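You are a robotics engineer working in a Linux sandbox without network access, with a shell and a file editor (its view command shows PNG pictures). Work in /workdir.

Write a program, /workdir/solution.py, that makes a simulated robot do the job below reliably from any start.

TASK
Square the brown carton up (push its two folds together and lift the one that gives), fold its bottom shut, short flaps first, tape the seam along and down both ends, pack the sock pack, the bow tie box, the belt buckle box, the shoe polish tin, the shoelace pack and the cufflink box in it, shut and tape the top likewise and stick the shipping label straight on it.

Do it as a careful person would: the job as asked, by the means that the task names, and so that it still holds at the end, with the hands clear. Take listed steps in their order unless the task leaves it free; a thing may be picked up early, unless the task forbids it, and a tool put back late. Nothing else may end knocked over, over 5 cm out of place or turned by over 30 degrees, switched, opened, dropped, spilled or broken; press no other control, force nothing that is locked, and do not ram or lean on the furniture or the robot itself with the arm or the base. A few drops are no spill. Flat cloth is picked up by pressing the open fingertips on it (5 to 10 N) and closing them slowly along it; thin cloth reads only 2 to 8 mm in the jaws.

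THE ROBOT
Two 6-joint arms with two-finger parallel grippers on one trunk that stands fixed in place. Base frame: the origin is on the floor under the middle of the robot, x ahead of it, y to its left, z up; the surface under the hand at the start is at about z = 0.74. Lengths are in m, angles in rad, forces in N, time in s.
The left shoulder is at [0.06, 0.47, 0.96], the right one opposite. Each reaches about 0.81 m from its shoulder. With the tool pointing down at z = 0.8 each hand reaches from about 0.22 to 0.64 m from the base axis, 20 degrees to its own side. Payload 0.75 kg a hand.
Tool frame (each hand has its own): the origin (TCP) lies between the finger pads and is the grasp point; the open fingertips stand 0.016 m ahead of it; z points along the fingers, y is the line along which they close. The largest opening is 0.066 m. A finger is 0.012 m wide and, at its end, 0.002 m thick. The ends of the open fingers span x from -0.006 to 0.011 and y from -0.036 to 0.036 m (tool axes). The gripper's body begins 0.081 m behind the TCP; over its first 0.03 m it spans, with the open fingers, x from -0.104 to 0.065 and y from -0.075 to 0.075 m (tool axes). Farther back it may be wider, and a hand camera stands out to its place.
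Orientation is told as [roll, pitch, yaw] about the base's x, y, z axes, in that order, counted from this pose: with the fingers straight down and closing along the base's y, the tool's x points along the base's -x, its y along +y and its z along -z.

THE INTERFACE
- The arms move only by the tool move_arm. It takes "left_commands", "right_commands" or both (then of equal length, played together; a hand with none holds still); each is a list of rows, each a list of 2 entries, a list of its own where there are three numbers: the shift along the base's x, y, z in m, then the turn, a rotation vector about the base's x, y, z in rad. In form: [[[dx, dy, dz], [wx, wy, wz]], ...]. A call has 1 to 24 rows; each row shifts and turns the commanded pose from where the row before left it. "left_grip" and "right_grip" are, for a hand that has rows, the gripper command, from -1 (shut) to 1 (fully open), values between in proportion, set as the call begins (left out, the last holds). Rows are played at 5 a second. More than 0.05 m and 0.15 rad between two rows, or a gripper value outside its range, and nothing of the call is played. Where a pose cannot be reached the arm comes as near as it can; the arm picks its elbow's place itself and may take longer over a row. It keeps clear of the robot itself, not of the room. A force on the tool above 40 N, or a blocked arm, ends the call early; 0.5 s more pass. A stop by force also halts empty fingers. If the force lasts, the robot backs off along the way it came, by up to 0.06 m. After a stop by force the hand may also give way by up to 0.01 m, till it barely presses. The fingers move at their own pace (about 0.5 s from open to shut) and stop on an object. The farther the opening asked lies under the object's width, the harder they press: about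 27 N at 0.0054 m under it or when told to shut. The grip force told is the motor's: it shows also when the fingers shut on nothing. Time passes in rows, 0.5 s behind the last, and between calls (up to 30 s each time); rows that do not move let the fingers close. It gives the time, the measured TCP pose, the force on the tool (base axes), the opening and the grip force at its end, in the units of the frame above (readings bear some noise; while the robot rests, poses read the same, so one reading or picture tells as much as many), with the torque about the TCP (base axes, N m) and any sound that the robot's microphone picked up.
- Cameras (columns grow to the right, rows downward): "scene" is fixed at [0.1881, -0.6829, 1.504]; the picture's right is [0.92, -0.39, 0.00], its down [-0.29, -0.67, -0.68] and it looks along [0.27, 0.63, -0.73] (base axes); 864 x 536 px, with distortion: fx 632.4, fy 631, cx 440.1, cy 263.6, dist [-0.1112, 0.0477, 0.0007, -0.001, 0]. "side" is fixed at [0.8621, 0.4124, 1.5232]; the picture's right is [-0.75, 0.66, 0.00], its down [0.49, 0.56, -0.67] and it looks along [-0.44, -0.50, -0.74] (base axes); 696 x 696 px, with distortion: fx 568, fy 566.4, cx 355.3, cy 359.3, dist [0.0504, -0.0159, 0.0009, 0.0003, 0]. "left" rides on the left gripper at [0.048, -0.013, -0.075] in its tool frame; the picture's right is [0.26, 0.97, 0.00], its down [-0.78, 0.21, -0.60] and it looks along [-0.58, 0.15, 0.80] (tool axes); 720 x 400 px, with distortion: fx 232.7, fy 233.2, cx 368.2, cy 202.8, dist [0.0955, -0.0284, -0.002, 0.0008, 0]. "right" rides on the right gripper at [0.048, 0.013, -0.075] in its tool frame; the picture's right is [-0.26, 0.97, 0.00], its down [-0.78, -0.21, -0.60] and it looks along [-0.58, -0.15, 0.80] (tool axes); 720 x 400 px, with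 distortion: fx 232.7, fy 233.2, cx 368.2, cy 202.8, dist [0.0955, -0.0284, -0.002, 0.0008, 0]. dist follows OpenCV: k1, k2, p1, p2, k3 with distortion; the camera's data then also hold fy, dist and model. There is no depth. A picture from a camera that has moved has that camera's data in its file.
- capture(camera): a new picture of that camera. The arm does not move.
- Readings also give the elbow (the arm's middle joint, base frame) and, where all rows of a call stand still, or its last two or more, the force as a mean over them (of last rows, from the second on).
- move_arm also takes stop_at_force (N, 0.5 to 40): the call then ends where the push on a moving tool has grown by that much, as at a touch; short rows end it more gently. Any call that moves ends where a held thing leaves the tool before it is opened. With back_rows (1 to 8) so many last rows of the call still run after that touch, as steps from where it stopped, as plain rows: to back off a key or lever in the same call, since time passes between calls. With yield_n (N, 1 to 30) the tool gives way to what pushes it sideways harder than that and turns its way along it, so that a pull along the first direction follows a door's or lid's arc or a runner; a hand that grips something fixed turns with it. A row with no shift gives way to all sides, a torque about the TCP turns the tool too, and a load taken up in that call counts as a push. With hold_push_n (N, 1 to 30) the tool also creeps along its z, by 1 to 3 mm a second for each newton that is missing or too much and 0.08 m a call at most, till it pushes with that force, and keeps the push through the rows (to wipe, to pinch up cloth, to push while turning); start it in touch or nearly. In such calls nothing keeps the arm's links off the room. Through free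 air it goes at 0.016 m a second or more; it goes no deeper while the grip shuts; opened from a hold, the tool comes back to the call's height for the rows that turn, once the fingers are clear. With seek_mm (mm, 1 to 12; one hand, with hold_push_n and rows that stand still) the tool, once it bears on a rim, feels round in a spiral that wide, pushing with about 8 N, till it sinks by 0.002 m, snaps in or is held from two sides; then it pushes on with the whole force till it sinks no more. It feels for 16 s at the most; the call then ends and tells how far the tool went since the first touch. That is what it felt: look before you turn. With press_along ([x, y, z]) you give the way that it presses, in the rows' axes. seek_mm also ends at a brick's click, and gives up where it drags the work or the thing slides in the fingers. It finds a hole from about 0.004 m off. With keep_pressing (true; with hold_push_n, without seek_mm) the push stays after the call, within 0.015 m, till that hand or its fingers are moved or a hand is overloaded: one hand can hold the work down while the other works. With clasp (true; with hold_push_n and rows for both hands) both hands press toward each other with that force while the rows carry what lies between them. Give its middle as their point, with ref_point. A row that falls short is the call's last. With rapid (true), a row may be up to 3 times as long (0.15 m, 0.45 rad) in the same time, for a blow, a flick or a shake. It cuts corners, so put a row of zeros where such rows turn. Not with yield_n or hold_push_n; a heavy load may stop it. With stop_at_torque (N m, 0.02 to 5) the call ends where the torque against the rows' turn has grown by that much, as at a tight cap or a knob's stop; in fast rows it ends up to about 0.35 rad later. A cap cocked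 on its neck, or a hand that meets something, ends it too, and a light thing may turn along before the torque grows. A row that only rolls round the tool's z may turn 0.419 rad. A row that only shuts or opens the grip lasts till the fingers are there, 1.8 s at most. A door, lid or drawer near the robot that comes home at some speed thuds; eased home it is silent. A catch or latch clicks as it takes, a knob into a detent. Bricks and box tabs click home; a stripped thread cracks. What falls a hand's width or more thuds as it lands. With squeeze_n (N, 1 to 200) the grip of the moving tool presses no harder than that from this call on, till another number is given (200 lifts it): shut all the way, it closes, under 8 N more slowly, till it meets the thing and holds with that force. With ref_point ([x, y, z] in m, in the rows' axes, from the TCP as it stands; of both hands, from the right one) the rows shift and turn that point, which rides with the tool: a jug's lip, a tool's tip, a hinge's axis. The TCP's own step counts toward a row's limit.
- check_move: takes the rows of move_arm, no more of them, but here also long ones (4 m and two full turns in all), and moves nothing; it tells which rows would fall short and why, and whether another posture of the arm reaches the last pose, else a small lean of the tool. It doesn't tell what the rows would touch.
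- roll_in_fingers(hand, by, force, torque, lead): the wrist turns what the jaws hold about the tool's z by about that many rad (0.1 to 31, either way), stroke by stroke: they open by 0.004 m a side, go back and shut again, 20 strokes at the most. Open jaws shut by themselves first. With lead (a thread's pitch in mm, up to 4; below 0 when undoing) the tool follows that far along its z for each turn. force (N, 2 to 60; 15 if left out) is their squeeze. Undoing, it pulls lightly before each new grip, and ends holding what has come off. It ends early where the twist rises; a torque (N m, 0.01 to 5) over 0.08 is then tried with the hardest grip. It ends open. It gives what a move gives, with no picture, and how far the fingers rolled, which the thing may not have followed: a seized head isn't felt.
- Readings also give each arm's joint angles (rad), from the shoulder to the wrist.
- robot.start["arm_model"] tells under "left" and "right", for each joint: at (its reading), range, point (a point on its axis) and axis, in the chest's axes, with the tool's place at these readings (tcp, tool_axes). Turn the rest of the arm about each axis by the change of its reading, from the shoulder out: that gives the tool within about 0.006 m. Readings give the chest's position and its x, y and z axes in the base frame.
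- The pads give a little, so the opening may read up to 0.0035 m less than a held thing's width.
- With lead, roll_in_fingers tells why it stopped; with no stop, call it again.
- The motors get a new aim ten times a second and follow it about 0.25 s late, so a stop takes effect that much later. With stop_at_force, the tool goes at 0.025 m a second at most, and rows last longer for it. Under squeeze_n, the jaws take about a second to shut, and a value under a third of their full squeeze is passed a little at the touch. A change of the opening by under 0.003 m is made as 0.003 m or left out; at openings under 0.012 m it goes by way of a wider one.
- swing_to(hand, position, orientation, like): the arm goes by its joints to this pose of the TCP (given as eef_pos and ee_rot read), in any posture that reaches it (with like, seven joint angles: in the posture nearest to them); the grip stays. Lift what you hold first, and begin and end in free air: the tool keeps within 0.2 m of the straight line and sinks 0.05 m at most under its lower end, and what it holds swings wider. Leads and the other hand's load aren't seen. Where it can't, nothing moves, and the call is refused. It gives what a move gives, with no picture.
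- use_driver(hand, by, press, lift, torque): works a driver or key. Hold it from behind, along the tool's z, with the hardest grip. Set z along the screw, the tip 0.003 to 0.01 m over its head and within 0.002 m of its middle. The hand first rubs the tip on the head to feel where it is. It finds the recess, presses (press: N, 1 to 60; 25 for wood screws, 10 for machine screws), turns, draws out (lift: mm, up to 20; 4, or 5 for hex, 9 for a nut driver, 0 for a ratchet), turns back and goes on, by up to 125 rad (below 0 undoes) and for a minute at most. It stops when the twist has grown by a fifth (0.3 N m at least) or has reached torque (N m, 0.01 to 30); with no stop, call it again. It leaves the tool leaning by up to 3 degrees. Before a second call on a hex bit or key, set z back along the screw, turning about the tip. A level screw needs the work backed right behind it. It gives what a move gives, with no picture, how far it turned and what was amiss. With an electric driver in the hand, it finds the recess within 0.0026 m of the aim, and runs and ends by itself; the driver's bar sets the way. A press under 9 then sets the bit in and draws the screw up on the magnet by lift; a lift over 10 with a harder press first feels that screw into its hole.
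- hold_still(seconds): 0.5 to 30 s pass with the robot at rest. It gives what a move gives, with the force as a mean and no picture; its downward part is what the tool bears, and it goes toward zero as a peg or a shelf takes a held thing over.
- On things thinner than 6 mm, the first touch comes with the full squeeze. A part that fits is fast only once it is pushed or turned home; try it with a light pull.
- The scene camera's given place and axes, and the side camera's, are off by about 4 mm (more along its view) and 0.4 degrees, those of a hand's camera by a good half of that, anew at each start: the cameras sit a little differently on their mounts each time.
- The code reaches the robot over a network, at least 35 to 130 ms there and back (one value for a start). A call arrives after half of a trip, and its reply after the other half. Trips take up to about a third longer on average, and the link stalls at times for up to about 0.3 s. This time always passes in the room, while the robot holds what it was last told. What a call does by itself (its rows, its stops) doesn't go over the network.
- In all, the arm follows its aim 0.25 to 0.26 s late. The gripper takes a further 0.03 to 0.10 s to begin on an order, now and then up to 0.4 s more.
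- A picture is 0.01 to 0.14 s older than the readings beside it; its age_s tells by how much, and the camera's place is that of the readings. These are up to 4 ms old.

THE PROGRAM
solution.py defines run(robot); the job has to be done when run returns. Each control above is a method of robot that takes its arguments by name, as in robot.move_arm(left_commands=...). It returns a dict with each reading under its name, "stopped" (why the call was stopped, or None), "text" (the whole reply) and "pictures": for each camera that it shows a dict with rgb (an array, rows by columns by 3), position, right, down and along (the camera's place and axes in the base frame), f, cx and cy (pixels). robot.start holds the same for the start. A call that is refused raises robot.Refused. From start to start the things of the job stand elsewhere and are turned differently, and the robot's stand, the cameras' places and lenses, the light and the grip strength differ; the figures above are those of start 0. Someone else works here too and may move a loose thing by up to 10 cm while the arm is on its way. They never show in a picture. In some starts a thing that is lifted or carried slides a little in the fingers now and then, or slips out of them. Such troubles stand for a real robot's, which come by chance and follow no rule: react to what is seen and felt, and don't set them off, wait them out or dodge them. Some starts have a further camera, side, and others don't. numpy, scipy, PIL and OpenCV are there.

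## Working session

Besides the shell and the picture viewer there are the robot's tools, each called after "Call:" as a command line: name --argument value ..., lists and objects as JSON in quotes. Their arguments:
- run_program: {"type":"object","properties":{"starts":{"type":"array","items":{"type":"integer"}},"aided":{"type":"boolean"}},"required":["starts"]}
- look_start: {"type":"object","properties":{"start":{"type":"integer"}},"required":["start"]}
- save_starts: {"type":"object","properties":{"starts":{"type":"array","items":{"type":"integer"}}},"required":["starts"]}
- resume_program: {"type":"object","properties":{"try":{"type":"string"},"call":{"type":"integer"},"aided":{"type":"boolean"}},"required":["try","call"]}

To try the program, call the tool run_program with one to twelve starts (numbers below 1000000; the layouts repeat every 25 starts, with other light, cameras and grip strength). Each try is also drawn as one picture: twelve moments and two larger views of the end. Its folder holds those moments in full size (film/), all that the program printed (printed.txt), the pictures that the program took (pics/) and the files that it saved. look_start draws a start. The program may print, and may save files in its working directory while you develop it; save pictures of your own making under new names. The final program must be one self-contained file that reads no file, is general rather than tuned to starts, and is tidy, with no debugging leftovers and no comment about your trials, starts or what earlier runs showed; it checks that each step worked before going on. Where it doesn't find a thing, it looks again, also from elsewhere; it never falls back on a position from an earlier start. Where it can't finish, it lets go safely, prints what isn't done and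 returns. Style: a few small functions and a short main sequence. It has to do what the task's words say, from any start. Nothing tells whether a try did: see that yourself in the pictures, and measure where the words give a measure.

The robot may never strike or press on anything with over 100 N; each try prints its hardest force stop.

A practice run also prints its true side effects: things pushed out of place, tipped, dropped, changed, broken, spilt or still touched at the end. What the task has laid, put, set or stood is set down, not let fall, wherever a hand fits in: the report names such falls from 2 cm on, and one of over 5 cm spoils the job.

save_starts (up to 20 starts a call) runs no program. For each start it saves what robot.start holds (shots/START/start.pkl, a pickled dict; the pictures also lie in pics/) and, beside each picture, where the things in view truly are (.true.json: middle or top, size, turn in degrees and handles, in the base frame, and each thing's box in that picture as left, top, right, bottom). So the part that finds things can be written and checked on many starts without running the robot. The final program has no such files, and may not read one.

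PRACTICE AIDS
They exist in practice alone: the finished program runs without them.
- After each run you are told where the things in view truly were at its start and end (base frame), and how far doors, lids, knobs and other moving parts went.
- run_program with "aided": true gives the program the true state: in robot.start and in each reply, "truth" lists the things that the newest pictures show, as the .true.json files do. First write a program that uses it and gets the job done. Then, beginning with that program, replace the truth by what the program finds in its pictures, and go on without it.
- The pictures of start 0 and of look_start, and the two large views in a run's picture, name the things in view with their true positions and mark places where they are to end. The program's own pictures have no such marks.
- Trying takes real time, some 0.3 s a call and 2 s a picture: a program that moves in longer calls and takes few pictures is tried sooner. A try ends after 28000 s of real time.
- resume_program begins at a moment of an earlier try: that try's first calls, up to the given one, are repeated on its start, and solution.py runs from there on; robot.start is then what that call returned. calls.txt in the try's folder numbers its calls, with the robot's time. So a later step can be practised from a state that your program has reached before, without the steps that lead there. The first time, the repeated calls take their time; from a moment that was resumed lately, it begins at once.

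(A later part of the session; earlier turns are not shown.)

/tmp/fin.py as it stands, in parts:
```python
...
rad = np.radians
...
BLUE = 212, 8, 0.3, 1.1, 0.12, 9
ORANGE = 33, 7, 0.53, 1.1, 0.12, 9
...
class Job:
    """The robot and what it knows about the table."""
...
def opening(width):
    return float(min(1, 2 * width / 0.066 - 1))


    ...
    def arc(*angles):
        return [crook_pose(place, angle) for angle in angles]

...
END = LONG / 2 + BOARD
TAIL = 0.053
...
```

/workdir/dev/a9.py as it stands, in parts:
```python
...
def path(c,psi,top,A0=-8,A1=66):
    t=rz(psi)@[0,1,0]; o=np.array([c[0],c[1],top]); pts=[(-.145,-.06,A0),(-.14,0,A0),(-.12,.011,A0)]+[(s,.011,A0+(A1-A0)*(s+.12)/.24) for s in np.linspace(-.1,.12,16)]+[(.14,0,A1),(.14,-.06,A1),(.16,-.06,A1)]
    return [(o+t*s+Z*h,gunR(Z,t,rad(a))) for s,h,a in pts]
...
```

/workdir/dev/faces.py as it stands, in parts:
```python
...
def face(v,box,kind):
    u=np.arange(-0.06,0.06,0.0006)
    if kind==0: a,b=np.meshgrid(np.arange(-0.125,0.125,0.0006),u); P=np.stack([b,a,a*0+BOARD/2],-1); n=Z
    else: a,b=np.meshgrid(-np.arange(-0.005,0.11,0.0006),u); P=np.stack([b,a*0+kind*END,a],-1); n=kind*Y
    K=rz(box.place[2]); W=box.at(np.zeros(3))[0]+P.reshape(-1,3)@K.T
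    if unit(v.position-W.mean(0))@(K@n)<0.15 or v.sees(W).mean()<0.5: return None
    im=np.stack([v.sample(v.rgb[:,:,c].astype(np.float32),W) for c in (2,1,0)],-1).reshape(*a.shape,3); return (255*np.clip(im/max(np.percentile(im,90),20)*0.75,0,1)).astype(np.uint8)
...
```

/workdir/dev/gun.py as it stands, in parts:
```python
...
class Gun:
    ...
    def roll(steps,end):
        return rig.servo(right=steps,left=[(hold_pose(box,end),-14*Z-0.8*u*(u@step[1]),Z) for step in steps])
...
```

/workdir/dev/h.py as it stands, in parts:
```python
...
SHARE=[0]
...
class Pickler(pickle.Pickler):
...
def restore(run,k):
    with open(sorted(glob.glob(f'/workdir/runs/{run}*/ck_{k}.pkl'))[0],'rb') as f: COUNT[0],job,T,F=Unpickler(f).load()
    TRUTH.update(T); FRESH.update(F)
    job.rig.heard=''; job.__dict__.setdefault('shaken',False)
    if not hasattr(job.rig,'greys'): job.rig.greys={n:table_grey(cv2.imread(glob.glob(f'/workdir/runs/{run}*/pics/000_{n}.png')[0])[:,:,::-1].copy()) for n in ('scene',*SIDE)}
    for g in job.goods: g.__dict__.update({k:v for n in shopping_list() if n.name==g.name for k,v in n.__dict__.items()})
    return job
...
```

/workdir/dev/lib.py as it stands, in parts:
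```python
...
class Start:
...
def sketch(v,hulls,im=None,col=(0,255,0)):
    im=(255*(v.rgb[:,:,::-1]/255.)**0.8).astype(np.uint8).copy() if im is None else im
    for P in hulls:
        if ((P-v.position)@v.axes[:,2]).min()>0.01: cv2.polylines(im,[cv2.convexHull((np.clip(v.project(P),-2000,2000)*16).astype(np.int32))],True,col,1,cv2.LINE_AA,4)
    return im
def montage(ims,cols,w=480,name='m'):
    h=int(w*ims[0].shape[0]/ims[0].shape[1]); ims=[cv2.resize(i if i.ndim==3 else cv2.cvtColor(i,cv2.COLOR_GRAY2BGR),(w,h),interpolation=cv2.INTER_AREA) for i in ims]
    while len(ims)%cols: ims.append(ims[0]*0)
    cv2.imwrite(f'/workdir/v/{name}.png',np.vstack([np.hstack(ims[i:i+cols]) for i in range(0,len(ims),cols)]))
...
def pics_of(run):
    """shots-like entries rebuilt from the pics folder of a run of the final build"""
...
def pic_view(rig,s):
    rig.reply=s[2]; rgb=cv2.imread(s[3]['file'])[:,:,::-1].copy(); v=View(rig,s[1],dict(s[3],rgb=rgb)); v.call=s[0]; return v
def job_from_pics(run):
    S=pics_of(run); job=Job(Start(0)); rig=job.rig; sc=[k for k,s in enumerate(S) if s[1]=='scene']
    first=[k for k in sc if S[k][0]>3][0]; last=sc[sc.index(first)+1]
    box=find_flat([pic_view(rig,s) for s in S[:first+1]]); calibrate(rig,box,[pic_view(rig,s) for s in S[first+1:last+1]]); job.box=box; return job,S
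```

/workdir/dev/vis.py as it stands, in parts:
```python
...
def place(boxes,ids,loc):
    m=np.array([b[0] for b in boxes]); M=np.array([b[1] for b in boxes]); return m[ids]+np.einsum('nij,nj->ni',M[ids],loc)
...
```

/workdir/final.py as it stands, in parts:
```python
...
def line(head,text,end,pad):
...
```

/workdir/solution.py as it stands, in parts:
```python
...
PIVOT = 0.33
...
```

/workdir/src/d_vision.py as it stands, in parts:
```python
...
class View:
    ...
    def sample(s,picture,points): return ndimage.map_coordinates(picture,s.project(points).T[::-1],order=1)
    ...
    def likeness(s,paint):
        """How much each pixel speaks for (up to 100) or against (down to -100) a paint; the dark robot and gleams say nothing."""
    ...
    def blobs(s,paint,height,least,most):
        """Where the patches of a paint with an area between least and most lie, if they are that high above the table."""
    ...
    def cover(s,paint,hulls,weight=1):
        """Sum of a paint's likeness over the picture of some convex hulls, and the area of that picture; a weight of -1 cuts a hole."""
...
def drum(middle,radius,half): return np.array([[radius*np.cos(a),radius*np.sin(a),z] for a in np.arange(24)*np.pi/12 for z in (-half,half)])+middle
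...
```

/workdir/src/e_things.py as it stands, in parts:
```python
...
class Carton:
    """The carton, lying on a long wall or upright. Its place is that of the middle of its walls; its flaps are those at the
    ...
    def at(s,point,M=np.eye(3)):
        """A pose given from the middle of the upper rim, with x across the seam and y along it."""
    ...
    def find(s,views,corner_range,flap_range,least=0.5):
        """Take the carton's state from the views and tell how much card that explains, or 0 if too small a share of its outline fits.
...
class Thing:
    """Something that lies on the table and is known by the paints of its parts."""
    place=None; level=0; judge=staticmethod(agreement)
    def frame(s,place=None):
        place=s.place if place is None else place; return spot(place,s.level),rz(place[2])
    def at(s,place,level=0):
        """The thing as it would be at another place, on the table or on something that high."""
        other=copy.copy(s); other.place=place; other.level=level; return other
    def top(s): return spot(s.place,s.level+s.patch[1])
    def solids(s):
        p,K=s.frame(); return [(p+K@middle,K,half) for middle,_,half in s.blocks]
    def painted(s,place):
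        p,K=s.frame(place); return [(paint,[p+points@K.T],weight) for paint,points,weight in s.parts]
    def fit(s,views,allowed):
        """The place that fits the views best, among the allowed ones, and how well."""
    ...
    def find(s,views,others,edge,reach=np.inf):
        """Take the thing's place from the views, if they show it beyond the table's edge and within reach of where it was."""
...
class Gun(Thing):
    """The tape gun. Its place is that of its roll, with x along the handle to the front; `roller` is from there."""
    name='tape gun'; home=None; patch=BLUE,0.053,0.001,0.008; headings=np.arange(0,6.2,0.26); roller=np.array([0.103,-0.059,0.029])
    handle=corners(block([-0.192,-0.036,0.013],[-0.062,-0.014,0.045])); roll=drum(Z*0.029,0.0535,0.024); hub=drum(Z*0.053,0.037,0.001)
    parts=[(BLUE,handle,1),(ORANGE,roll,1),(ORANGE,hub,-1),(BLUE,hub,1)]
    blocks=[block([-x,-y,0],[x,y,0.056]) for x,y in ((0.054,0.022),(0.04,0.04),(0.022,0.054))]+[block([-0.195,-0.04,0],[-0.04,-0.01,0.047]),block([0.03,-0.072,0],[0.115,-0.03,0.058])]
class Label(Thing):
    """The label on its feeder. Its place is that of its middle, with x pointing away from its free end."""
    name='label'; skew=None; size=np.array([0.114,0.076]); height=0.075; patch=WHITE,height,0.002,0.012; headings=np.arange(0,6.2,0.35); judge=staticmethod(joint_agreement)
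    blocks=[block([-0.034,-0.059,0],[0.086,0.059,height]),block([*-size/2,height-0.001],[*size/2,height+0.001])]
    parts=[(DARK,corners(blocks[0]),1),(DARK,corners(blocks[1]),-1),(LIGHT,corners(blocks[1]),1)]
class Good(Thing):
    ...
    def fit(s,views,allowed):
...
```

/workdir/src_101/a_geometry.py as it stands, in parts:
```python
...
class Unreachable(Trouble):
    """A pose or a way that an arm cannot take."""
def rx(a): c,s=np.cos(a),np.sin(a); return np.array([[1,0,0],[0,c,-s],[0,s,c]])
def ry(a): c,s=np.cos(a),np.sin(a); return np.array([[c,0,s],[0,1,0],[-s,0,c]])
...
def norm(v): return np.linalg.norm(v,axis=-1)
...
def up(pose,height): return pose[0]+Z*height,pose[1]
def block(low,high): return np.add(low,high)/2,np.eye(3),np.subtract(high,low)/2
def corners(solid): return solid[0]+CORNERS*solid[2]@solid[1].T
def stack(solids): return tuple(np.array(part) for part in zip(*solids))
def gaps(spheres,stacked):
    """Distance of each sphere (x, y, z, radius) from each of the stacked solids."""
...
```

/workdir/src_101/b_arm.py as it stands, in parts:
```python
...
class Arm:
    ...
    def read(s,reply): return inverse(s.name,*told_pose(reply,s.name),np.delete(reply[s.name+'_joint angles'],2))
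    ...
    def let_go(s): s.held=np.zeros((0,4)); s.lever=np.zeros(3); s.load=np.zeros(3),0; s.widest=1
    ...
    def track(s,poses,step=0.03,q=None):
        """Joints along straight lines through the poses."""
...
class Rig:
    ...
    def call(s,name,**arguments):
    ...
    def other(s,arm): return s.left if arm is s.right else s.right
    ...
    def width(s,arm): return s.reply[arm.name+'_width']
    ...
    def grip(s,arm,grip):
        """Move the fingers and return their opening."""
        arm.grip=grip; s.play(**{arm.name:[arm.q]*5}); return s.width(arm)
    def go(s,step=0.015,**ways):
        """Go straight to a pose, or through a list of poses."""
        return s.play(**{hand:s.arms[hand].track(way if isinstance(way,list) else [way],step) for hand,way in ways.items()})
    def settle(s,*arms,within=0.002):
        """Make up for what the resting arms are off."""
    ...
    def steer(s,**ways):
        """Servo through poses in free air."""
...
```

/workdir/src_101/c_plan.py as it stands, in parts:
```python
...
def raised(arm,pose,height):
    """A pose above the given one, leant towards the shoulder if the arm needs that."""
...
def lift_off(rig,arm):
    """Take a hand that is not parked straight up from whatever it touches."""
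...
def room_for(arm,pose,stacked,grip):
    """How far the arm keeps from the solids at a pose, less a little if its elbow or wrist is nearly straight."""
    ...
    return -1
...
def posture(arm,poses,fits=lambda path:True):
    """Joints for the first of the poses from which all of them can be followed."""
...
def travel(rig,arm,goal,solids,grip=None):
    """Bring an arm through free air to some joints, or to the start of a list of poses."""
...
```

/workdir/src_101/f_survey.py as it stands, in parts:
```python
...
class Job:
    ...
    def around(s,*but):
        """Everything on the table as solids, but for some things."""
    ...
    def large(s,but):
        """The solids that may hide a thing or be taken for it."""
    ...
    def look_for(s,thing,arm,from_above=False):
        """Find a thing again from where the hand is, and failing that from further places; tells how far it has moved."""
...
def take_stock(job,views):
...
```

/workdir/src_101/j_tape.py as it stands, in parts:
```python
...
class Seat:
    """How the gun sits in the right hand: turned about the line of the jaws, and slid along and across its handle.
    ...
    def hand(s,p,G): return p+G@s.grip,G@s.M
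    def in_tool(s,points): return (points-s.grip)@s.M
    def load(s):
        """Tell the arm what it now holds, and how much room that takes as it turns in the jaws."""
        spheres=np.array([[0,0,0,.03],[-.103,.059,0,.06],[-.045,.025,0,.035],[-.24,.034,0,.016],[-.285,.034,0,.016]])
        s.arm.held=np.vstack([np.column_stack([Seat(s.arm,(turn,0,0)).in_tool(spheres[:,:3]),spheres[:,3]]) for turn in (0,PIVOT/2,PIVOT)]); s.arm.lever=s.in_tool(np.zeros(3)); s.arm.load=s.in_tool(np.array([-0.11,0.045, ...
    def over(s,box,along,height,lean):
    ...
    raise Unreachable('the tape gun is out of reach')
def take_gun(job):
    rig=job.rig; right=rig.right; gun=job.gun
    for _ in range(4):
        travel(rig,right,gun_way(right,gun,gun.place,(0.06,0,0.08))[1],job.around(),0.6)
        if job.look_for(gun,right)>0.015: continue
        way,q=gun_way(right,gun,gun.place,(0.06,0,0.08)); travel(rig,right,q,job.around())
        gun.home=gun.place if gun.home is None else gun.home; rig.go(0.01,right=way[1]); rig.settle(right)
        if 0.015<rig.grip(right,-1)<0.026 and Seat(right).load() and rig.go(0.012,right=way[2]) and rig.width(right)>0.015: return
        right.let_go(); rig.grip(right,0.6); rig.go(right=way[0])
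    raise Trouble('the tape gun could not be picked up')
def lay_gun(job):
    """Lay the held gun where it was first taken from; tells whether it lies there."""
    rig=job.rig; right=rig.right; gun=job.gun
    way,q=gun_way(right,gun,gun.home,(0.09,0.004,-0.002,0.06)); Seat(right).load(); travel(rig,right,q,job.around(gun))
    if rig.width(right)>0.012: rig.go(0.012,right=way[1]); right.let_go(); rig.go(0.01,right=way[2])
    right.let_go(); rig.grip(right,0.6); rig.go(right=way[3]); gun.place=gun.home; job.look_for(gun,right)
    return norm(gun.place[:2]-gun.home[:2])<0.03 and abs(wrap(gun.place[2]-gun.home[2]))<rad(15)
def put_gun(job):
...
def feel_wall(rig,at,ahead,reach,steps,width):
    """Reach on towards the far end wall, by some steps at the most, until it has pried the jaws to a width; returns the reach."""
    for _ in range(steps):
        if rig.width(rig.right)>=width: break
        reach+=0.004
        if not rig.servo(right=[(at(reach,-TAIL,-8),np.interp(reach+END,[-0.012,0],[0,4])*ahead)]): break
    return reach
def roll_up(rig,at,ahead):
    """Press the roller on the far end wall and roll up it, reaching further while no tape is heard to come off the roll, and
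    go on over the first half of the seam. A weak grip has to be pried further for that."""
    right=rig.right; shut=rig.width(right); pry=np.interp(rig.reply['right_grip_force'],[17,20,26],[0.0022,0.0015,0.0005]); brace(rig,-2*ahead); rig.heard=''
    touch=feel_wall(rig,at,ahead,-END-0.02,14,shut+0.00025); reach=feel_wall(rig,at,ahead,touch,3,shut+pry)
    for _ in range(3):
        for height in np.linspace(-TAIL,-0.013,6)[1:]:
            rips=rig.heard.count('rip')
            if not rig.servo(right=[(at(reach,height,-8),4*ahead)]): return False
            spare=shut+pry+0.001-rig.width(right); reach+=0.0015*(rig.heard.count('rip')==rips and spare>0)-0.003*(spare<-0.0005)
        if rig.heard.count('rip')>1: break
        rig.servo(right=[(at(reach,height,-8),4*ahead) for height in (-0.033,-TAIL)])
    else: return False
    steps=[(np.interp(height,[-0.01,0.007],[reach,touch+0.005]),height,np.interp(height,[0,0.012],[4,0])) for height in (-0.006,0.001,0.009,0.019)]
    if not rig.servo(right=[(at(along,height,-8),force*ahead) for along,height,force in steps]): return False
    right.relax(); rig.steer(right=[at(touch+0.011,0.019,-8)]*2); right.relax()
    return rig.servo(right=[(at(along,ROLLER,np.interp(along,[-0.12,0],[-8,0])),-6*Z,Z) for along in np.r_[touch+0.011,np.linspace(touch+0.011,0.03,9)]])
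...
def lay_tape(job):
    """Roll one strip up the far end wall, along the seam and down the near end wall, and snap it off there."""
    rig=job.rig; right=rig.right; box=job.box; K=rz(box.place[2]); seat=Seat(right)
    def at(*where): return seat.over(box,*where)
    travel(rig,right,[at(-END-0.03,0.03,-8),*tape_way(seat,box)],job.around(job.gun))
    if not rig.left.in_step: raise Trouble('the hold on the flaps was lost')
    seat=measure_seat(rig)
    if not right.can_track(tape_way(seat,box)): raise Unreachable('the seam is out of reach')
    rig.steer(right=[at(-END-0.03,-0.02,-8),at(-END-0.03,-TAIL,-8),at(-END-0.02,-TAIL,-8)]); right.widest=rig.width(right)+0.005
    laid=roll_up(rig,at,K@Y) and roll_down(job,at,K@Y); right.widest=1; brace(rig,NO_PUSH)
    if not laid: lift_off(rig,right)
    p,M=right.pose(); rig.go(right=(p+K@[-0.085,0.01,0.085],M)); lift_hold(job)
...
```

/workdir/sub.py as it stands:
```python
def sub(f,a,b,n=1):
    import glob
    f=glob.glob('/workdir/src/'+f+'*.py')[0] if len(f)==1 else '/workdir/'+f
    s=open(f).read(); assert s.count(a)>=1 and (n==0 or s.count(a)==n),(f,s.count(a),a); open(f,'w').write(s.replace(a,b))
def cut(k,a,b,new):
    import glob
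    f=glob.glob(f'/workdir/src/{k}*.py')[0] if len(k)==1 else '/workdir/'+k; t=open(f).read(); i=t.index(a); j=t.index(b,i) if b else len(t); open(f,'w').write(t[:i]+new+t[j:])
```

View /workdir/v/m.png

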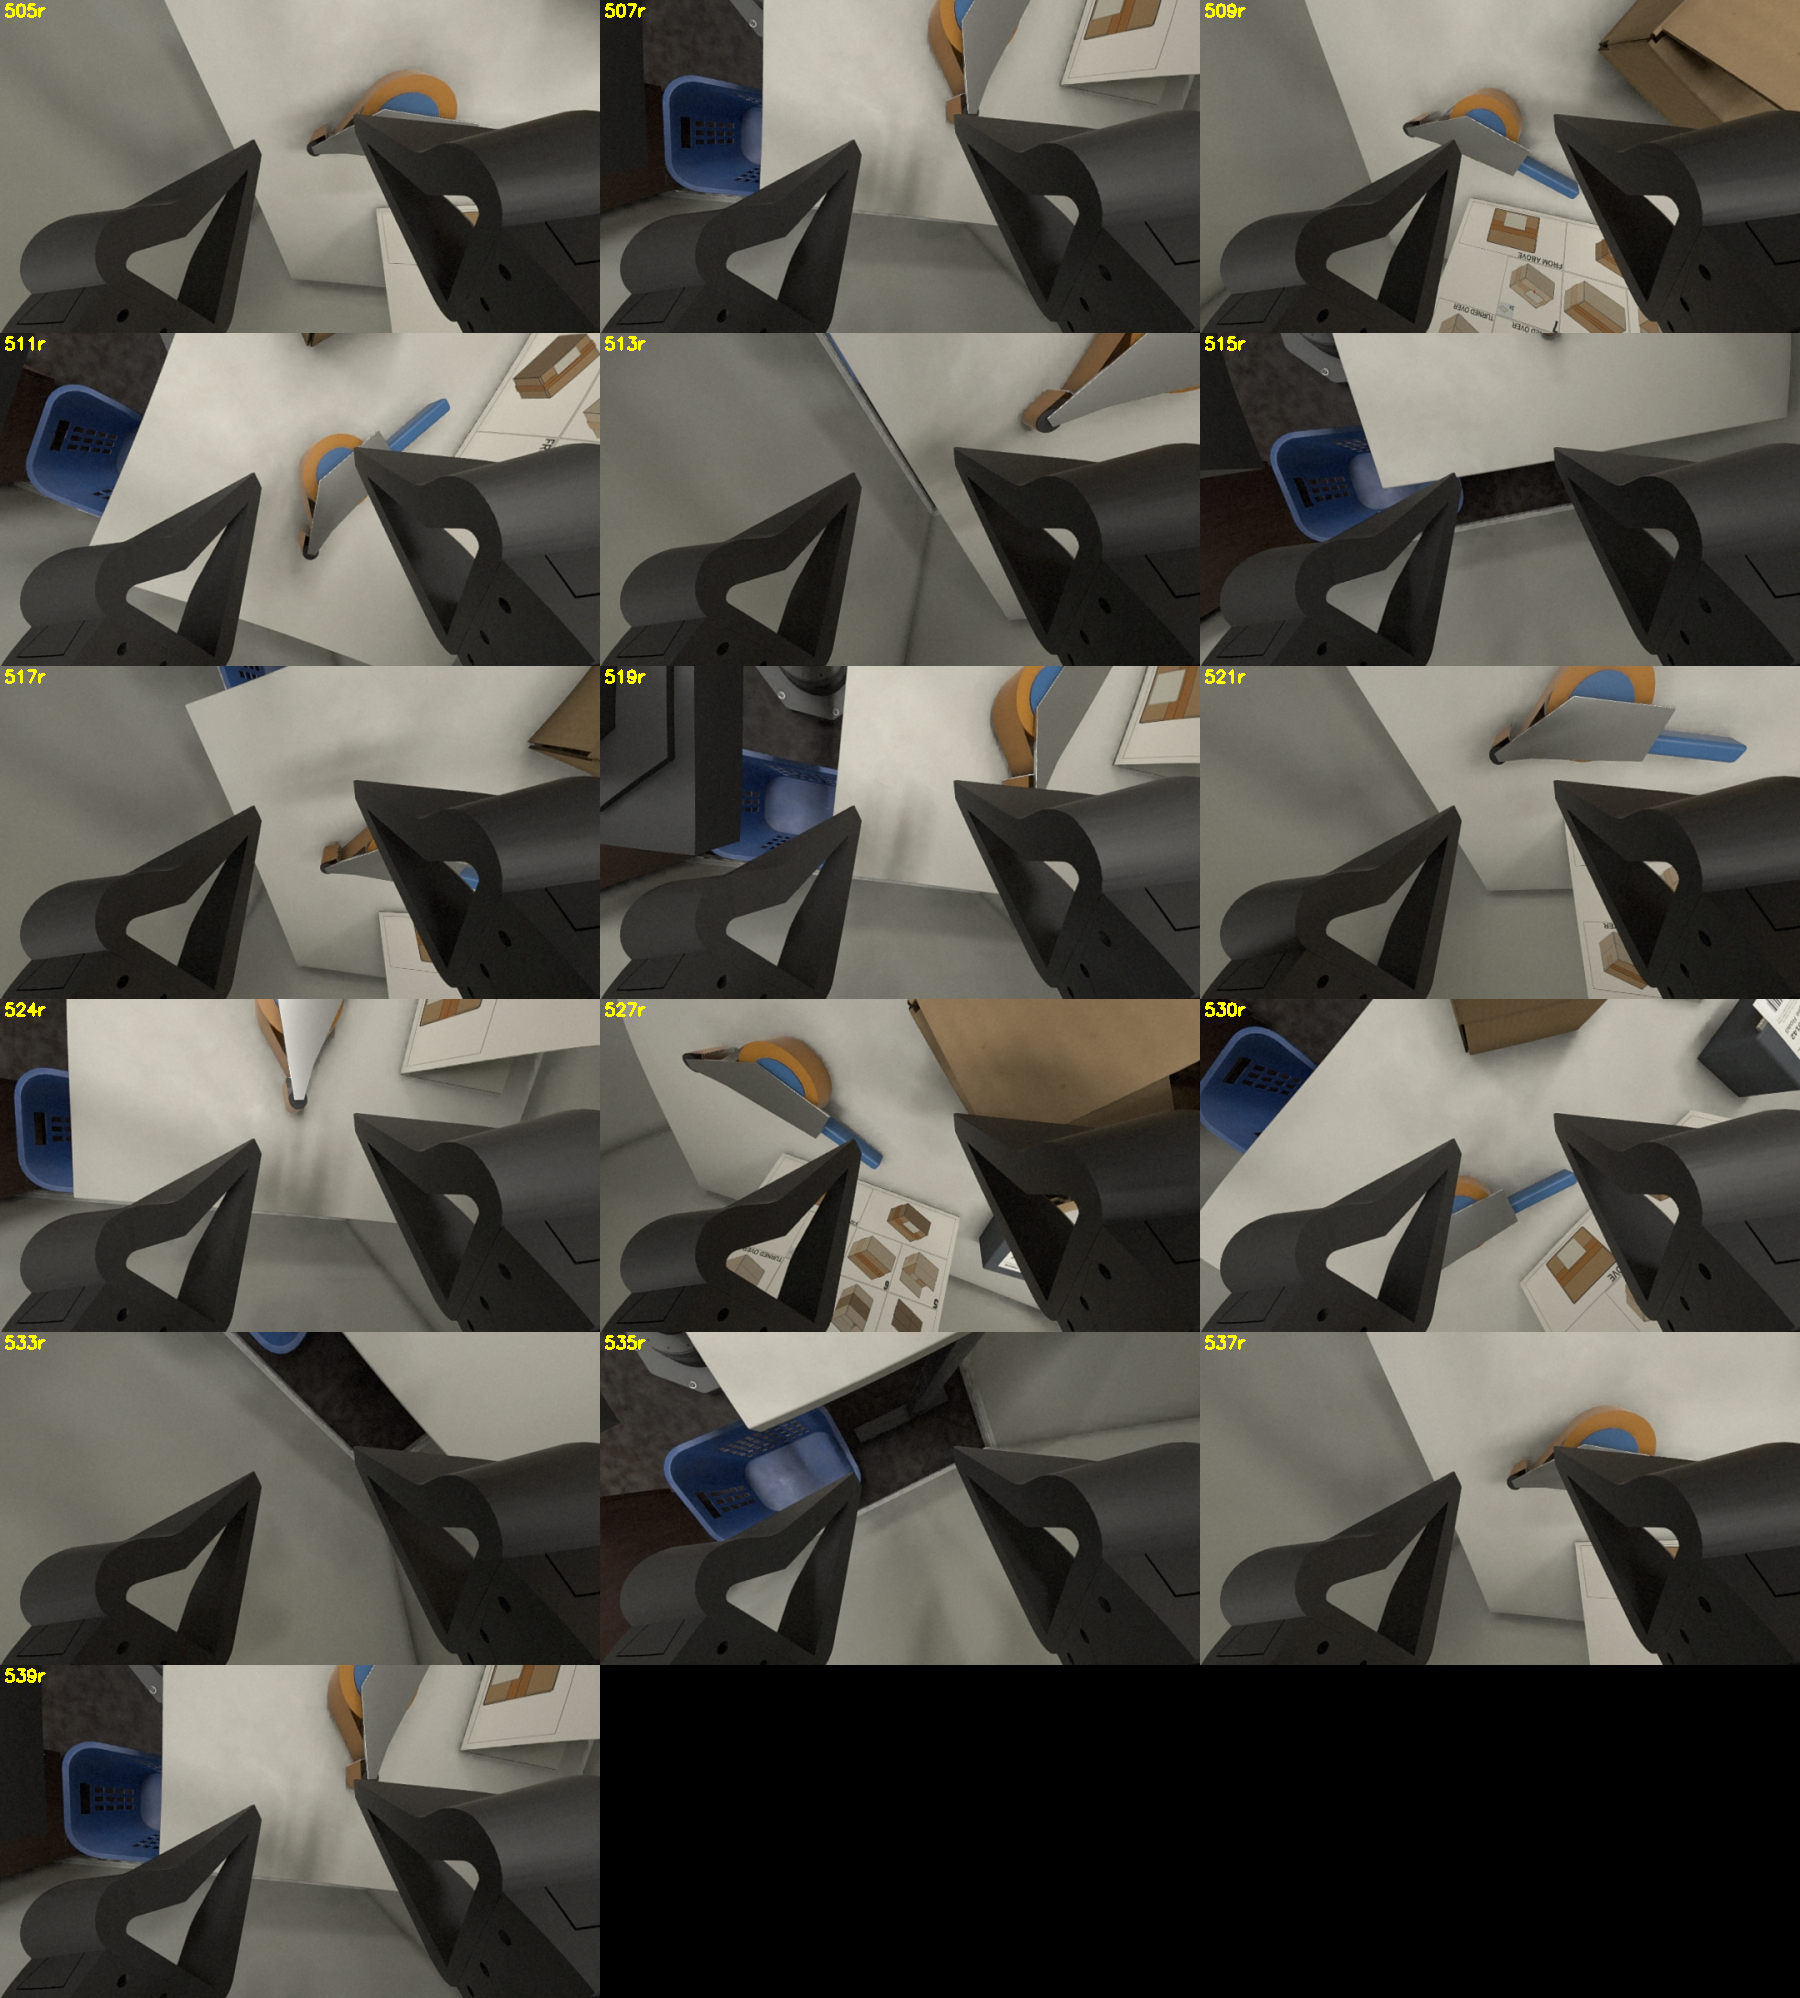

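```bash
cd /workdir && cat > /tmp/g231c.py <<'E'
exec(open('/workdir/dev/lib.py').read())
S=pics_of('101_start231'); job=Job(Start(0)); rig=job.rig
rig.left.errors,rig.right.errors,rig.scene_errors=pickle.load(open('/tmp/j231.pkl','rb'))
print([(s[0],s[1][0]) for s in S if 446<s[0]<600])
V=lambda *n:[pic_view(rig,s) for s in S if s[0] in n]
g=Gun(); F=np.array([1,-1,-1]); flip=lambda P:P*F+Z*0.055
g.parts=[(BLUE,flip(corners(block([-0.192,-0.036,0.013],[-0.1,-0.014,0.045]))),1),(ORANGE,flip(Gun.roll),1),(ORANGE,flip(drum(Z*0.005,0.037,0.001)),-1)]
views=V(509,511,521,527,530); print(g.fit(views,lambda xy:True)); place=g.fit(views,lambda xy:True)[0]; p,K=g.frame(place); ims=[]
for v in views[:4]:
    xs,ys=np.meshgrid(np.arange(-0.22,0.14,0.0005),np.arange(0.1,-0.1,-0.0005)); P=p+flip(np.column_stack([xs.ravel(),ys.ravel(),0*xs.ravel()]))@K.T
    im=np.dstack([v.sample(v.rgb[:,:,c].astype(float),P).reshape(xs.shape) for c in (2,1,0)]).astype(np.uint8).copy()
    for x in np.arange(-0.2,0.14,0.02): cv2.line(im,(int((x+0.22)/0.0005),0),(int((x+0.22)/0.0005),400),(0,0,255) if abs(x)<1e-6 else (0,200,0),1)
    for y in np.arange(-0.08,0.1,0.02): cv2.line(im,(0,int((0.1-y)/0.0005)),(720,int((0.1-y)/0.0005)),(0,0,255) if abs(y)<1e-6 else (0,200,0),1)
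    ims.append(im)
montage(ims,2,720)
E
python3 /tmp/g231c.py
```

```text
[(501, 'r'), (502, 's'), (505, 'r'), (507, 'r'), (509, 'r'), (511, 'r'), (513, 'r'), (515, 'r'), (517, 'r'), (519, 'r'), (521, 'r'), (524, 'r'), (527, 'r'), (530, 'r'), (533, 'r'), (535, 'r'), (537, 'r'), (539, 'r'), (541, 'l'), (543, 'l'), (548, 'r'), (550, 'r'), (553, 's'), (554, 's'), (557, 'l'), (562, 'r'), (567, 'r'), (569, 'r'), (572, 'l'), (574, 'l'), (580, 'r'), (590, 's'), (591, 'l'), (592, 'r')]
(array([ 0.55 , -0.351,  4.309]), np.float32(0.116464026))
```

View /workdir/v/m.png

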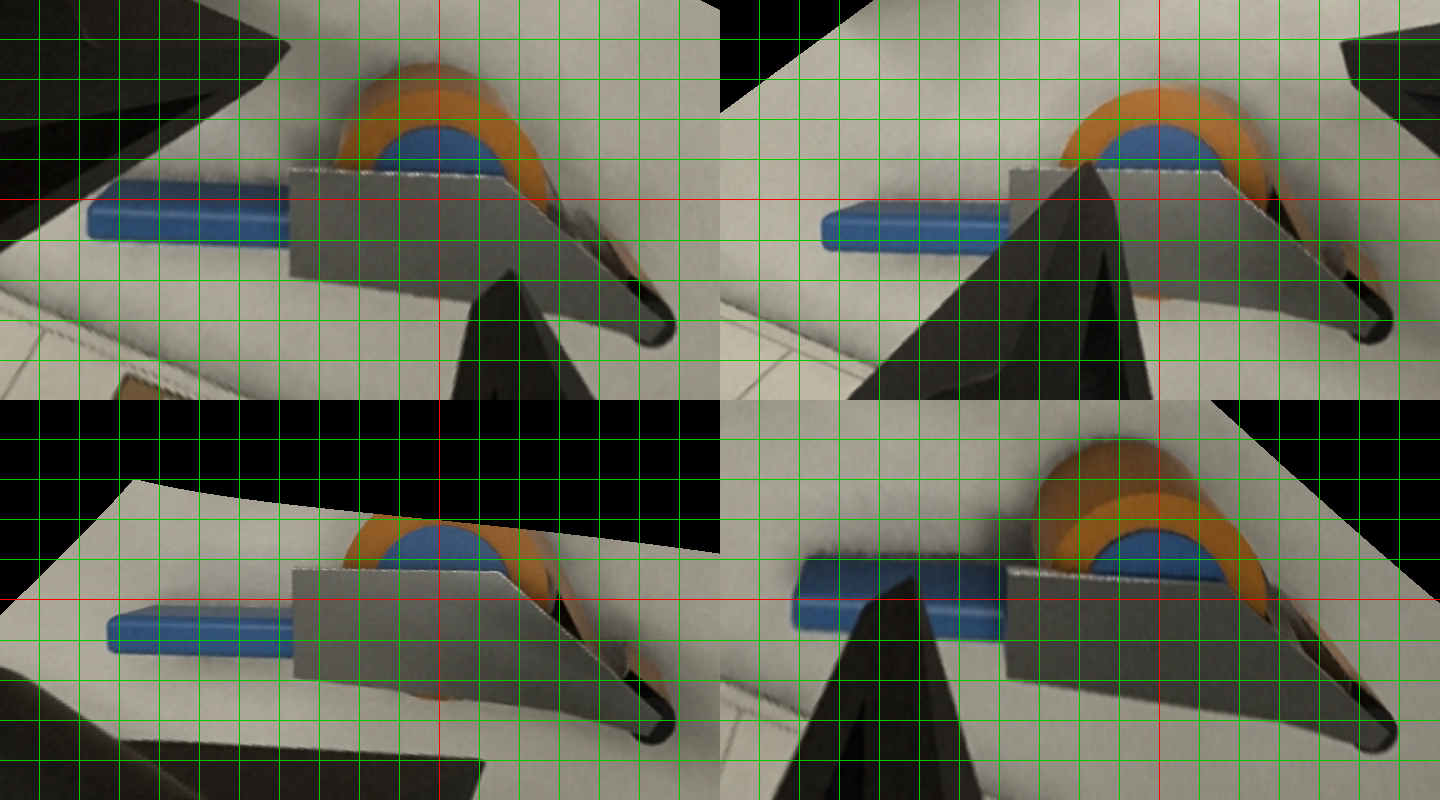

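```bash
cd /workdir && sed -n 60,120p dev/h.py; cat dev/h2.py | cut -c1-260; grep -n "def up\|def spot\|def block\|def tool" src/*.py
```

```text
    r=s.robot.capture(camera=name); COUNT[0]+=1; log(COUNT[0],'capture',name); c=r['pictures'][name]
    for t in r.get('truth',[]): TRUTH[t['name']]=t; FRESH[t['name']]=COUNT[0]
    with open('shots.pkl','ab') as f: pickle.dump((COUNT[0],name,{k:w for k,w in s.reply.items() if k not in('pictures','text','truth')},{k:w for k,w in c.items() if k!='rgb'},int(c['rgb'][::7,::7].sum()),r.get('truth',[])),f)
    return View(s,name,c)
Rig.shoot=_kept
_play=Rig.play
def _snapped(s,**paths):
    out=_play(s,**paths); f=sys._getframe(1); names=[]
    while f: names.append(f.f_code.co_name); f=f.f_back
    if SNAP and SNAP.split(':')[0] in names and not {'travel','look_at_box','look_for'}&set(names):
        for cam in (SNAP.split(':')[1:] or ['scene']): s.shoot(cam)
        log('#t',COUNT[0],true_box())
    return out
Rig.play=_snapped
def run(robot):
    first=0
    if RESUME: job=restore(*RESUME); job.rig.robot=robot; first=RESUME[1]
    else: job=Job(robot)
    t0=time.time()
    for k in range(first,min(len(STEPS),STOP)):
        name,step=STEPS[k]; checkpoint(job,k); log('## STEP',k,name,'at call',COUNT[0],f'{time.time()-t0:.0f}s')
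        try: do(job,step)
        except Exception as e:
            log('## FAILED',k,name,repr(e),'\n',''.join(traceback.format_exc().splitlines(True)[-14:])); print('FAILED',k,name,repr(e)); checkpoint(job,'fail')
            if 'dry' in os.getcwd(): raise
            for n in ('scene','left','right'): job.rig.shoot(n)
            withdraw(job); return
    checkpoint(job,k+1); STOP>50 and withdraw(job); log('## END at call',COUNT[0],f'{time.time()-t0:.0f}s'); print('done',k)
def thing_error(s):
    t=TRUTH.get({'tape gun':'blue tape gun','label':'shipping label'}.get(s.name,s.name))
    if not t or s.place is None: return ''
    p,K=s.frame(); yaw=t['yaw']
    if s.name=='tape gun': p=p+K@[-0.041,-0.008,0]; period=360
    elif s.name=='label': yaw+=90; period=180
    else: period=1e-3 if s.round else 90 if s.size[0]<0.06 else 180
    return f"ERR {np.round((p-t['centre'])[:2]*1000).astype(int)} {wrap(deg(s.place[2])-yaw,period):.0f}"
watch('match',lambda out,t,*a:SHARE.__setitem__(0,out[1]))
watch('find',lambda out,t,s,views,*a:log('##',COUNT[0],s.name,out,f'{SHARE[0]:.2f} {t:.1f}s',s.place,thing_error(s)),Thing)
watch('measure_seat',lambda out,t,*a:log('##',COUNT[0],'seat',out.slip,f'{SHARE[0]:.2f}'))
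_withdraw=withdraw
def withdraw(job):
    if sys.exc_info()[1]: log('## TROUBLE',COUNT[0],repr(sys.exc_info()[1]),'>'.join(f.name for f in traceback.extract_tb(sys.exc_info()[2])))
    _withdraw(job)
for _n in ('tape_gaps','label_skew','is_packed','put_aside','free_up','pass_over','slide','set_down','take','roll_up','roll_down','fold','hold_down','gives','lift_fold','feel_wall'): watch(_n,lambda out,t,*a,_n=_n:log('##',COUNT[0],_n,out,*[x.name for x in a i
watch('box_moved',lambda out,t,*a:log('##',COUNT[0],'moved',out),Job)
src/a_geometry.py:29:def spot(place,height=0): return np.array([place[0],place[1],TABLE+height])
src/a_geometry.py:30:def tool(z,y):
src/a_geometry.py:33:def up(pose,height): return pose[0]+Z*height,pose[1]
src/a_geometry.py:34:def block(low,high): return np.add(low,high)/2,np.eye(3),np.subtract(high,low)/2
```

```bash
cd /workdir && python3 - <<'E'
exec(open('/workdir/sub.py').read())
sub('e','''    name='tape gun'; home=None; patch''','''    name='tape gun'; home=None; overturned=False; patch''')
sub('e','''    parts=[(BLUE,handle,1),(ORANGE,roll,1),(ORANGE,hub,-1),(BLUE,hub,1)]
''','''    half_hub=hub[hub[:,1]>0.009]-Z*0.048; parts=property(lambda s:s.faces[s.overturned])
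    faces=[(BLUE,handle,1),(ORANGE,roll,1),(ORANGE,hub,-1),(BLUE,hub,1)],[(BLUE,handle,1),(ORANGE,roll[roll[:,1]>0.009],1),(ORANGE,half_hub,-1),(BLUE,half_hub,1)]
''')
sub('e','''class Label(Thing):''','''    def frame(s,place=None):
        p,K=super().frame(place); return (p+Z*0.056,K@rx(np.pi)) if s.overturned else (p,K)
    def fit(s,views,allowed):
        """Once it has been handled it may also have fallen on its other face, where a plate hides half the roll."""
        s.overturned=False; usual=super().fit(views,allowed)
        if usual[1]>0.6 or s.home is None: return usual
        s.overturned=True; other=super().fit(views,allowed); s.overturned=bool(other[1]>max(usual[1]+0.2,0.5))
        return other if s.overturned else usual
class Label(Thing):''')
sub('b','''    def go(s,step=0.015,**ways):''','''    def squeeze(s,arm,force):
        """Shut the fingers with a force that they keep to from now on, and return their opening."""
        arm.grip=-1; s.call('move_arm',squeeze_n=force,**{arm.name+'_commands':[[[0,0,0]]*2]*8,arm.name+'_grip':-1}); return s.width(arm)
    def go(s,step=0.015,**ways):''')
sub('j','''np.column_stack([Seat(s.arm,(turn,0,0)).in_tool(spheres[:,:3]),spheres[:,3]])''','''np.column_stack([Seat(s.arm,(turn,*s.slip[1:])).in_tool(spheres[:,:3]),spheres[:,3]])''')
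sub('j','''    def load(s):''','''    def load(s,turns=(0,PIVOT/2,PIVOT)):''')
sub('j','''for turn in (0,PIVOT/2,PIVOT)]); s.arm.lever''','''for turn in turns]); s.arm.lever''')
sub('j','''def take_gun(job):
    rig=job.rig; right=rig.right; gun=job.gun
    for _ in range(4):
''','''def dipped(arm,gun,slant,dips):
    """Poses of a hand, slanted down by some degrees, that holds the handle's end while the gun stands on its nose at some dips."""
    p,K=gun.frame(); face=K[2,2]
    return [Seat(arm,(rad(53-face*(slant-dip)),-0.08,0)).hand(p+K@gun.roller,K@ry(face*rad(dip))) for dip in dips]
def plan_turning(job):
    """The ways, and their first joints, that lift the overturned gun until it hangs and that lay it in its place."""
    right=job.rig.right; stacked=stack(job.around(job.gun))
    for slant in sorted((70,50,90),key=lambda slant:-room_for(right,dipped(right,job.gun,slant,[0])[0],stacked,0.4)):
        grasp,*arc=dipped(right,job.gun,slant,(0,20,40)); lift=[up(grasp,0.06),grasp,*arc,raised(right,arc[-1],0.14)]
        lay=dipped(right,Gun().at(job.gun.home),140-slant,(55,40,25,10,0)); lay=[up(lay[0],0.06),*lay,up(lay[-1],0.06)]
        with contextlib.suppress(Unreachable):
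            if room_for(right,grasp,stacked,0.4)>-0.01: return slant,[(way,posture(right,way,lambda path:path[:,4].min()>0.16)) for way in (lift,lay)]
    raise Unreachable('the overturned tape gun is out of reach')
def turn_gun_over(job):
    """Let the overturned gun swing down in a light grip, then hold it fast and lay it on its other face."""
    rig=job.rig; right=rig.right; gun=job.gun; job.look_for(gun,right,True)
    if not gun.overturned: return
    slant,((lift,first),(lay,second))=plan_turning(job); travel(rig,right,first,job.around(),0.4); rig.go(0.01,right=lift[1]); rig.settle(right)
    hanging=0.015<rig.squeeze(right,10)<0.026 and rig.go(0.012,right=lift[2:])
    if rig.squeeze(right,200)>0.015 and hanging:
        Seat(right,(0,-0.08,0)).load(rad([slant-35,slant-10])); travel(rig,right,second,job.around(gun)); rig.go(0.012,right=lay[1:-1]); gun.place=gun.home
    right.let_go(); rig.grip(right,0.4); lift_off(rig,right); job.look_for(gun,right,True)
def take_gun(job):
    rig=job.rig; right=rig.right; gun=job.gun
    for _ in range(4):
        if gun.overturned: turn_gun_over(job); continue
''')
sub('j','''        if job.look_for(gun,right)>0.015: continue''','''        if job.look_for(gun,right)>0.015 or gun.overturned: continue''')
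sub('j','''    return norm(gun.place[:2]-gun.home[:2])<0.03 and''','''    return not gun.overturned and norm(gun.place[:2]-gun.home[:2])<0.03 and''')
sub('j','''    rig.steer(right=[at(-END-0.03,-0.02,-8),at(-END-0.03,-TAIL,-8),at(-END-0.02,-TAIL,-8)]); right.widest=rig.width(right)+0.005
    laid=roll_up(rig,at,K@Y) and''','''    rig.steer(right=[at(-END-0.03,-0.02,-8),at(-END-0.03,-TAIL,-8),at(-END-0.02,-TAIL,-8)]); right.widest=rig.width(right)+0.005
    laid=rig.width(right)>0.012 and roll_up(rig,at,K@Y) and''')
sub('j','''    touch=feel_wall(rig,at,ahead,-END-0.02,14,shut+0.00025); reach=feel_wall(rig,at,ahead,touch,3,shut+pry)
''','''    touch=feel_wall(rig,at,ahead,-END-0.02,14,shut+0.00025); reach=feel_wall(rig,at,ahead,touch,3,shut+pry)
    if rig.width(right)<0.012: return False
''')
sub('j','''        if rig.width(rig.right)>=width: break''','''        if not 0.012<rig.width(rig.right)<width: break''')
E
cat > /tmp/g231d.py <<'E'
exec(open('/workdir/dev/lib.py').read())
import time
job,S=job_from_pics('101_start231'); rig=job.rig; sc=[k for k,s in enumerate(S) if s[1]=='scene']
first=[k for k in sc if S[k][0]>3][0]; last=sc[sc.index(first)+1]; nxt=sc[sc.index(first)+2]
take_stock(job,[pic_view(rig,s) for s in S[first+1:min(last+15,nxt)]]); g=job.gun; g.home=g.place; print(g.home)
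job.box=Carton([0.381,-0.076,rad(56.3)],True,False); job.box.flaps[:]=[55,90,55,90]
V=lambda *n:[pic_view(rig,s) for s in S if s[0] in n]
for th,pl in ((job.goods[0],(0.456,0.135,rad(-15))),(job.goods[1],(0.313,0.145,rad(178)))): th.place=np.array(pl)
rig.robot=None; rig.reply={a:b for a,b in Start(0).start.items() if a!='pictures'}
os.makedirs('runs/101_start231x',exist_ok=True)
with open('runs/101_start231x/ck_5.pkl','wb') as f: Pickler(f).dump((461,job,{},{}))
ims=[]
for n in ((501,502),(501,502,505,507),(501,502,505,507,509,511),(502,509,511),(502,521,524)):
    g.place=g.home; t=time.time(); W=V(*n); ok=g.find(W,job.large(g),job.edge,1); print(n,ok,g.overturned,SHARE[0],g.place,time.time()-t); g.overturned=False; print('   usual',Thing.fit(g,W,lambda xy:True)); g.overturned=True
ims=[sketch(v,[h for _,hs,_ in g.painted(g.place) for h in hs]) for v in V(502,509,511,521)]; montage(ims,2,720)
t=time.time(); slant,ways=plan_turning(job); print(slant,time.time()-t)
for way,q in ways: print(np.round(np.array([q]+rig.right.track(way[1:],0.1,q)),2))
n=0; bad=[]
for x in (0.35,0.45,0.55,0.62):
  for y in (-0.35,-0.5,-0.62):
    row=''
    for h in range(0,360,30):
        g.place=np.array([x,y,rad(h)]); P=np.vstack([corners(b) for b in g.solids()])
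        if P[:,0].min()<0.24 or P[:,0].max()>0.72 or gaps(np.column_stack([P,np.zeros(len(P))]),stack(job.around(g))).min()<0: row+='  . '; continue
        try: row+=' %3d'%plan_turning(job)[0]
        except Unreachable: row+='  X '
    print(x,y,row)
E
python3 /tmp/g231d.py
```

```text
[ 0.507 -0.453  0.122]
(501, 502) False False 0.7600472813238771 [ 0.507 -0.453  0.122] 0.8885371685028076
   usual (array([  2.736,   0.943, -15.304]), np.float32(0.0))
(501, 502, 505, 507) False False 0.7600472813238771 [ 0.507 -0.453  0.122] 1.466440200805664
   usual (array([ 0.18 , -0.911,  0.416]), np.float32(0.0))
(501, 502, 505, 507, 509, 511) False False 0.7600472813238771 [ 0.507 -0.453  0.122] 2.557070016860962
   usual (array([ 0.264, -0.497,  4.879]), np.float32(-1.0))
(502, 509, 511) False False 0.7600472813238771 [ 0.507 -0.453  0.122] 1.3196117877960205
   usual (array([ 0.269, -0.501,  0.461]), np.float32(-0.71366066))
(502, 521, 524) False False 0.7600472813238771 [ 0.507 -0.453  0.122] 1.032580852508545
   usual (array([ 0.119, -0.676,  0.58 ]), np.float32(0.0))Traceback (most recent call last):
  File "/tmp/g231d.py", line 16, in <module>
    t=time.time(); slant,ways=plan_turning(job); print(slant,time.time()-t)
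                              ~~~~~~~~~~~~^^^^^
  File "/workdir/src/j_tape.py", line 46, in plan_turning
    raise Unreachable('the overturned tape gun is out of reach')
Unreachable: the overturned tape gun is out of reach
```

```bash
cd /workdir && sed -i "s/watch('match',lambda out,t,\*a:/watch('match',lambda out,t,*a,**k:/" dev/h2.py && cat > /tmp/g231e.py <<'E'
exec(open('/workdir/dev/lib.py').read())
import time
S=pics_of('101_start231'); job=restore('101_start231x',5); rig=job.rig; g=job.gun; print(job.edge)
V=lambda *n:[pic_view(rig,s) for s in S if s[0] in n]
W=V(502,509,511,521)
for v in W: print(v.call,np.round(v.blobs(*g.patch),3).tolist())
g.overturned=True; pl=np.array([0.55,-0.351,4.36])
for v in W: print([np.round(v.cover(*part)) for part in g.painted(pl)])
ims=[sketch(v,[h for _,hs,_ in g.painted(pl) for h in hs]) for v in W]+[np.uint8(v.likeness(BLUE)+100) for v in W[:2]]; montage(ims,2,720)
E
python3 /tmp/g231e.py
```

```text
0.28Traceback (most recent call last):
  File "/tmp/g231e.py", line 9, in <module>
    ims=[sketch(v,[h for _,hs,_ in g.painted(pl) for h in hs]) for v in W]+[np.uint8(v.likeness(BLUE)+100) for v in W[:2]]; montage(ims,2,720)
                                                                                                                            ~~~~~~~^^^^^^^^^^^
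  File "<string>", line 35, in montage
IndexError: list index out of range
```

```bash
cd /workdir && mkdir -p runs/x231 && mv runs/101_start231x/ck_5.pkl runs/x231/ && rmdir runs/101_start231x && cp runs/101_start231/pics/000_*.png /tmp/ && sed -i "s/101_start231x/x231/g" /tmp/g231e.py /tmp/g231d.py && python3 /tmp/g231e.py
```

```text
0.28
502 [[0.616, -0.247]]
509 [[0.529, -0.342], [0.606, -0.239]]
511 [[0.613, -0.243], [0.275, -0.498]]
521 [[0.527, -0.341], [0.613, -0.246]]
[array([-144., 1020.], dtype=float32), array([ -58., 1202.], dtype=float32), array([ 429., -505.], dtype=float32), array([ 43., 501.], dtype=float32)]
[array([ 709., 2282.], dtype=float32), array([-101., 2851.], dtype=float32), array([  986., -1026.], dtype=float32), array([ 324., 1011.], dtype=float32)]
[array([ 513., 2565.], dtype=float32), array([  26., 2522.], dtype=float32), array([ 1136., -1155.], dtype=float32), array([ 298., 1130.], dtype=float32)]
[array([-197., 5271.], dtype=float32), array([-443., 4778.], dtype=float32), array([ 2768., -2773.], dtype=float32), array([1060., 2730.], dtype=float32)]
```

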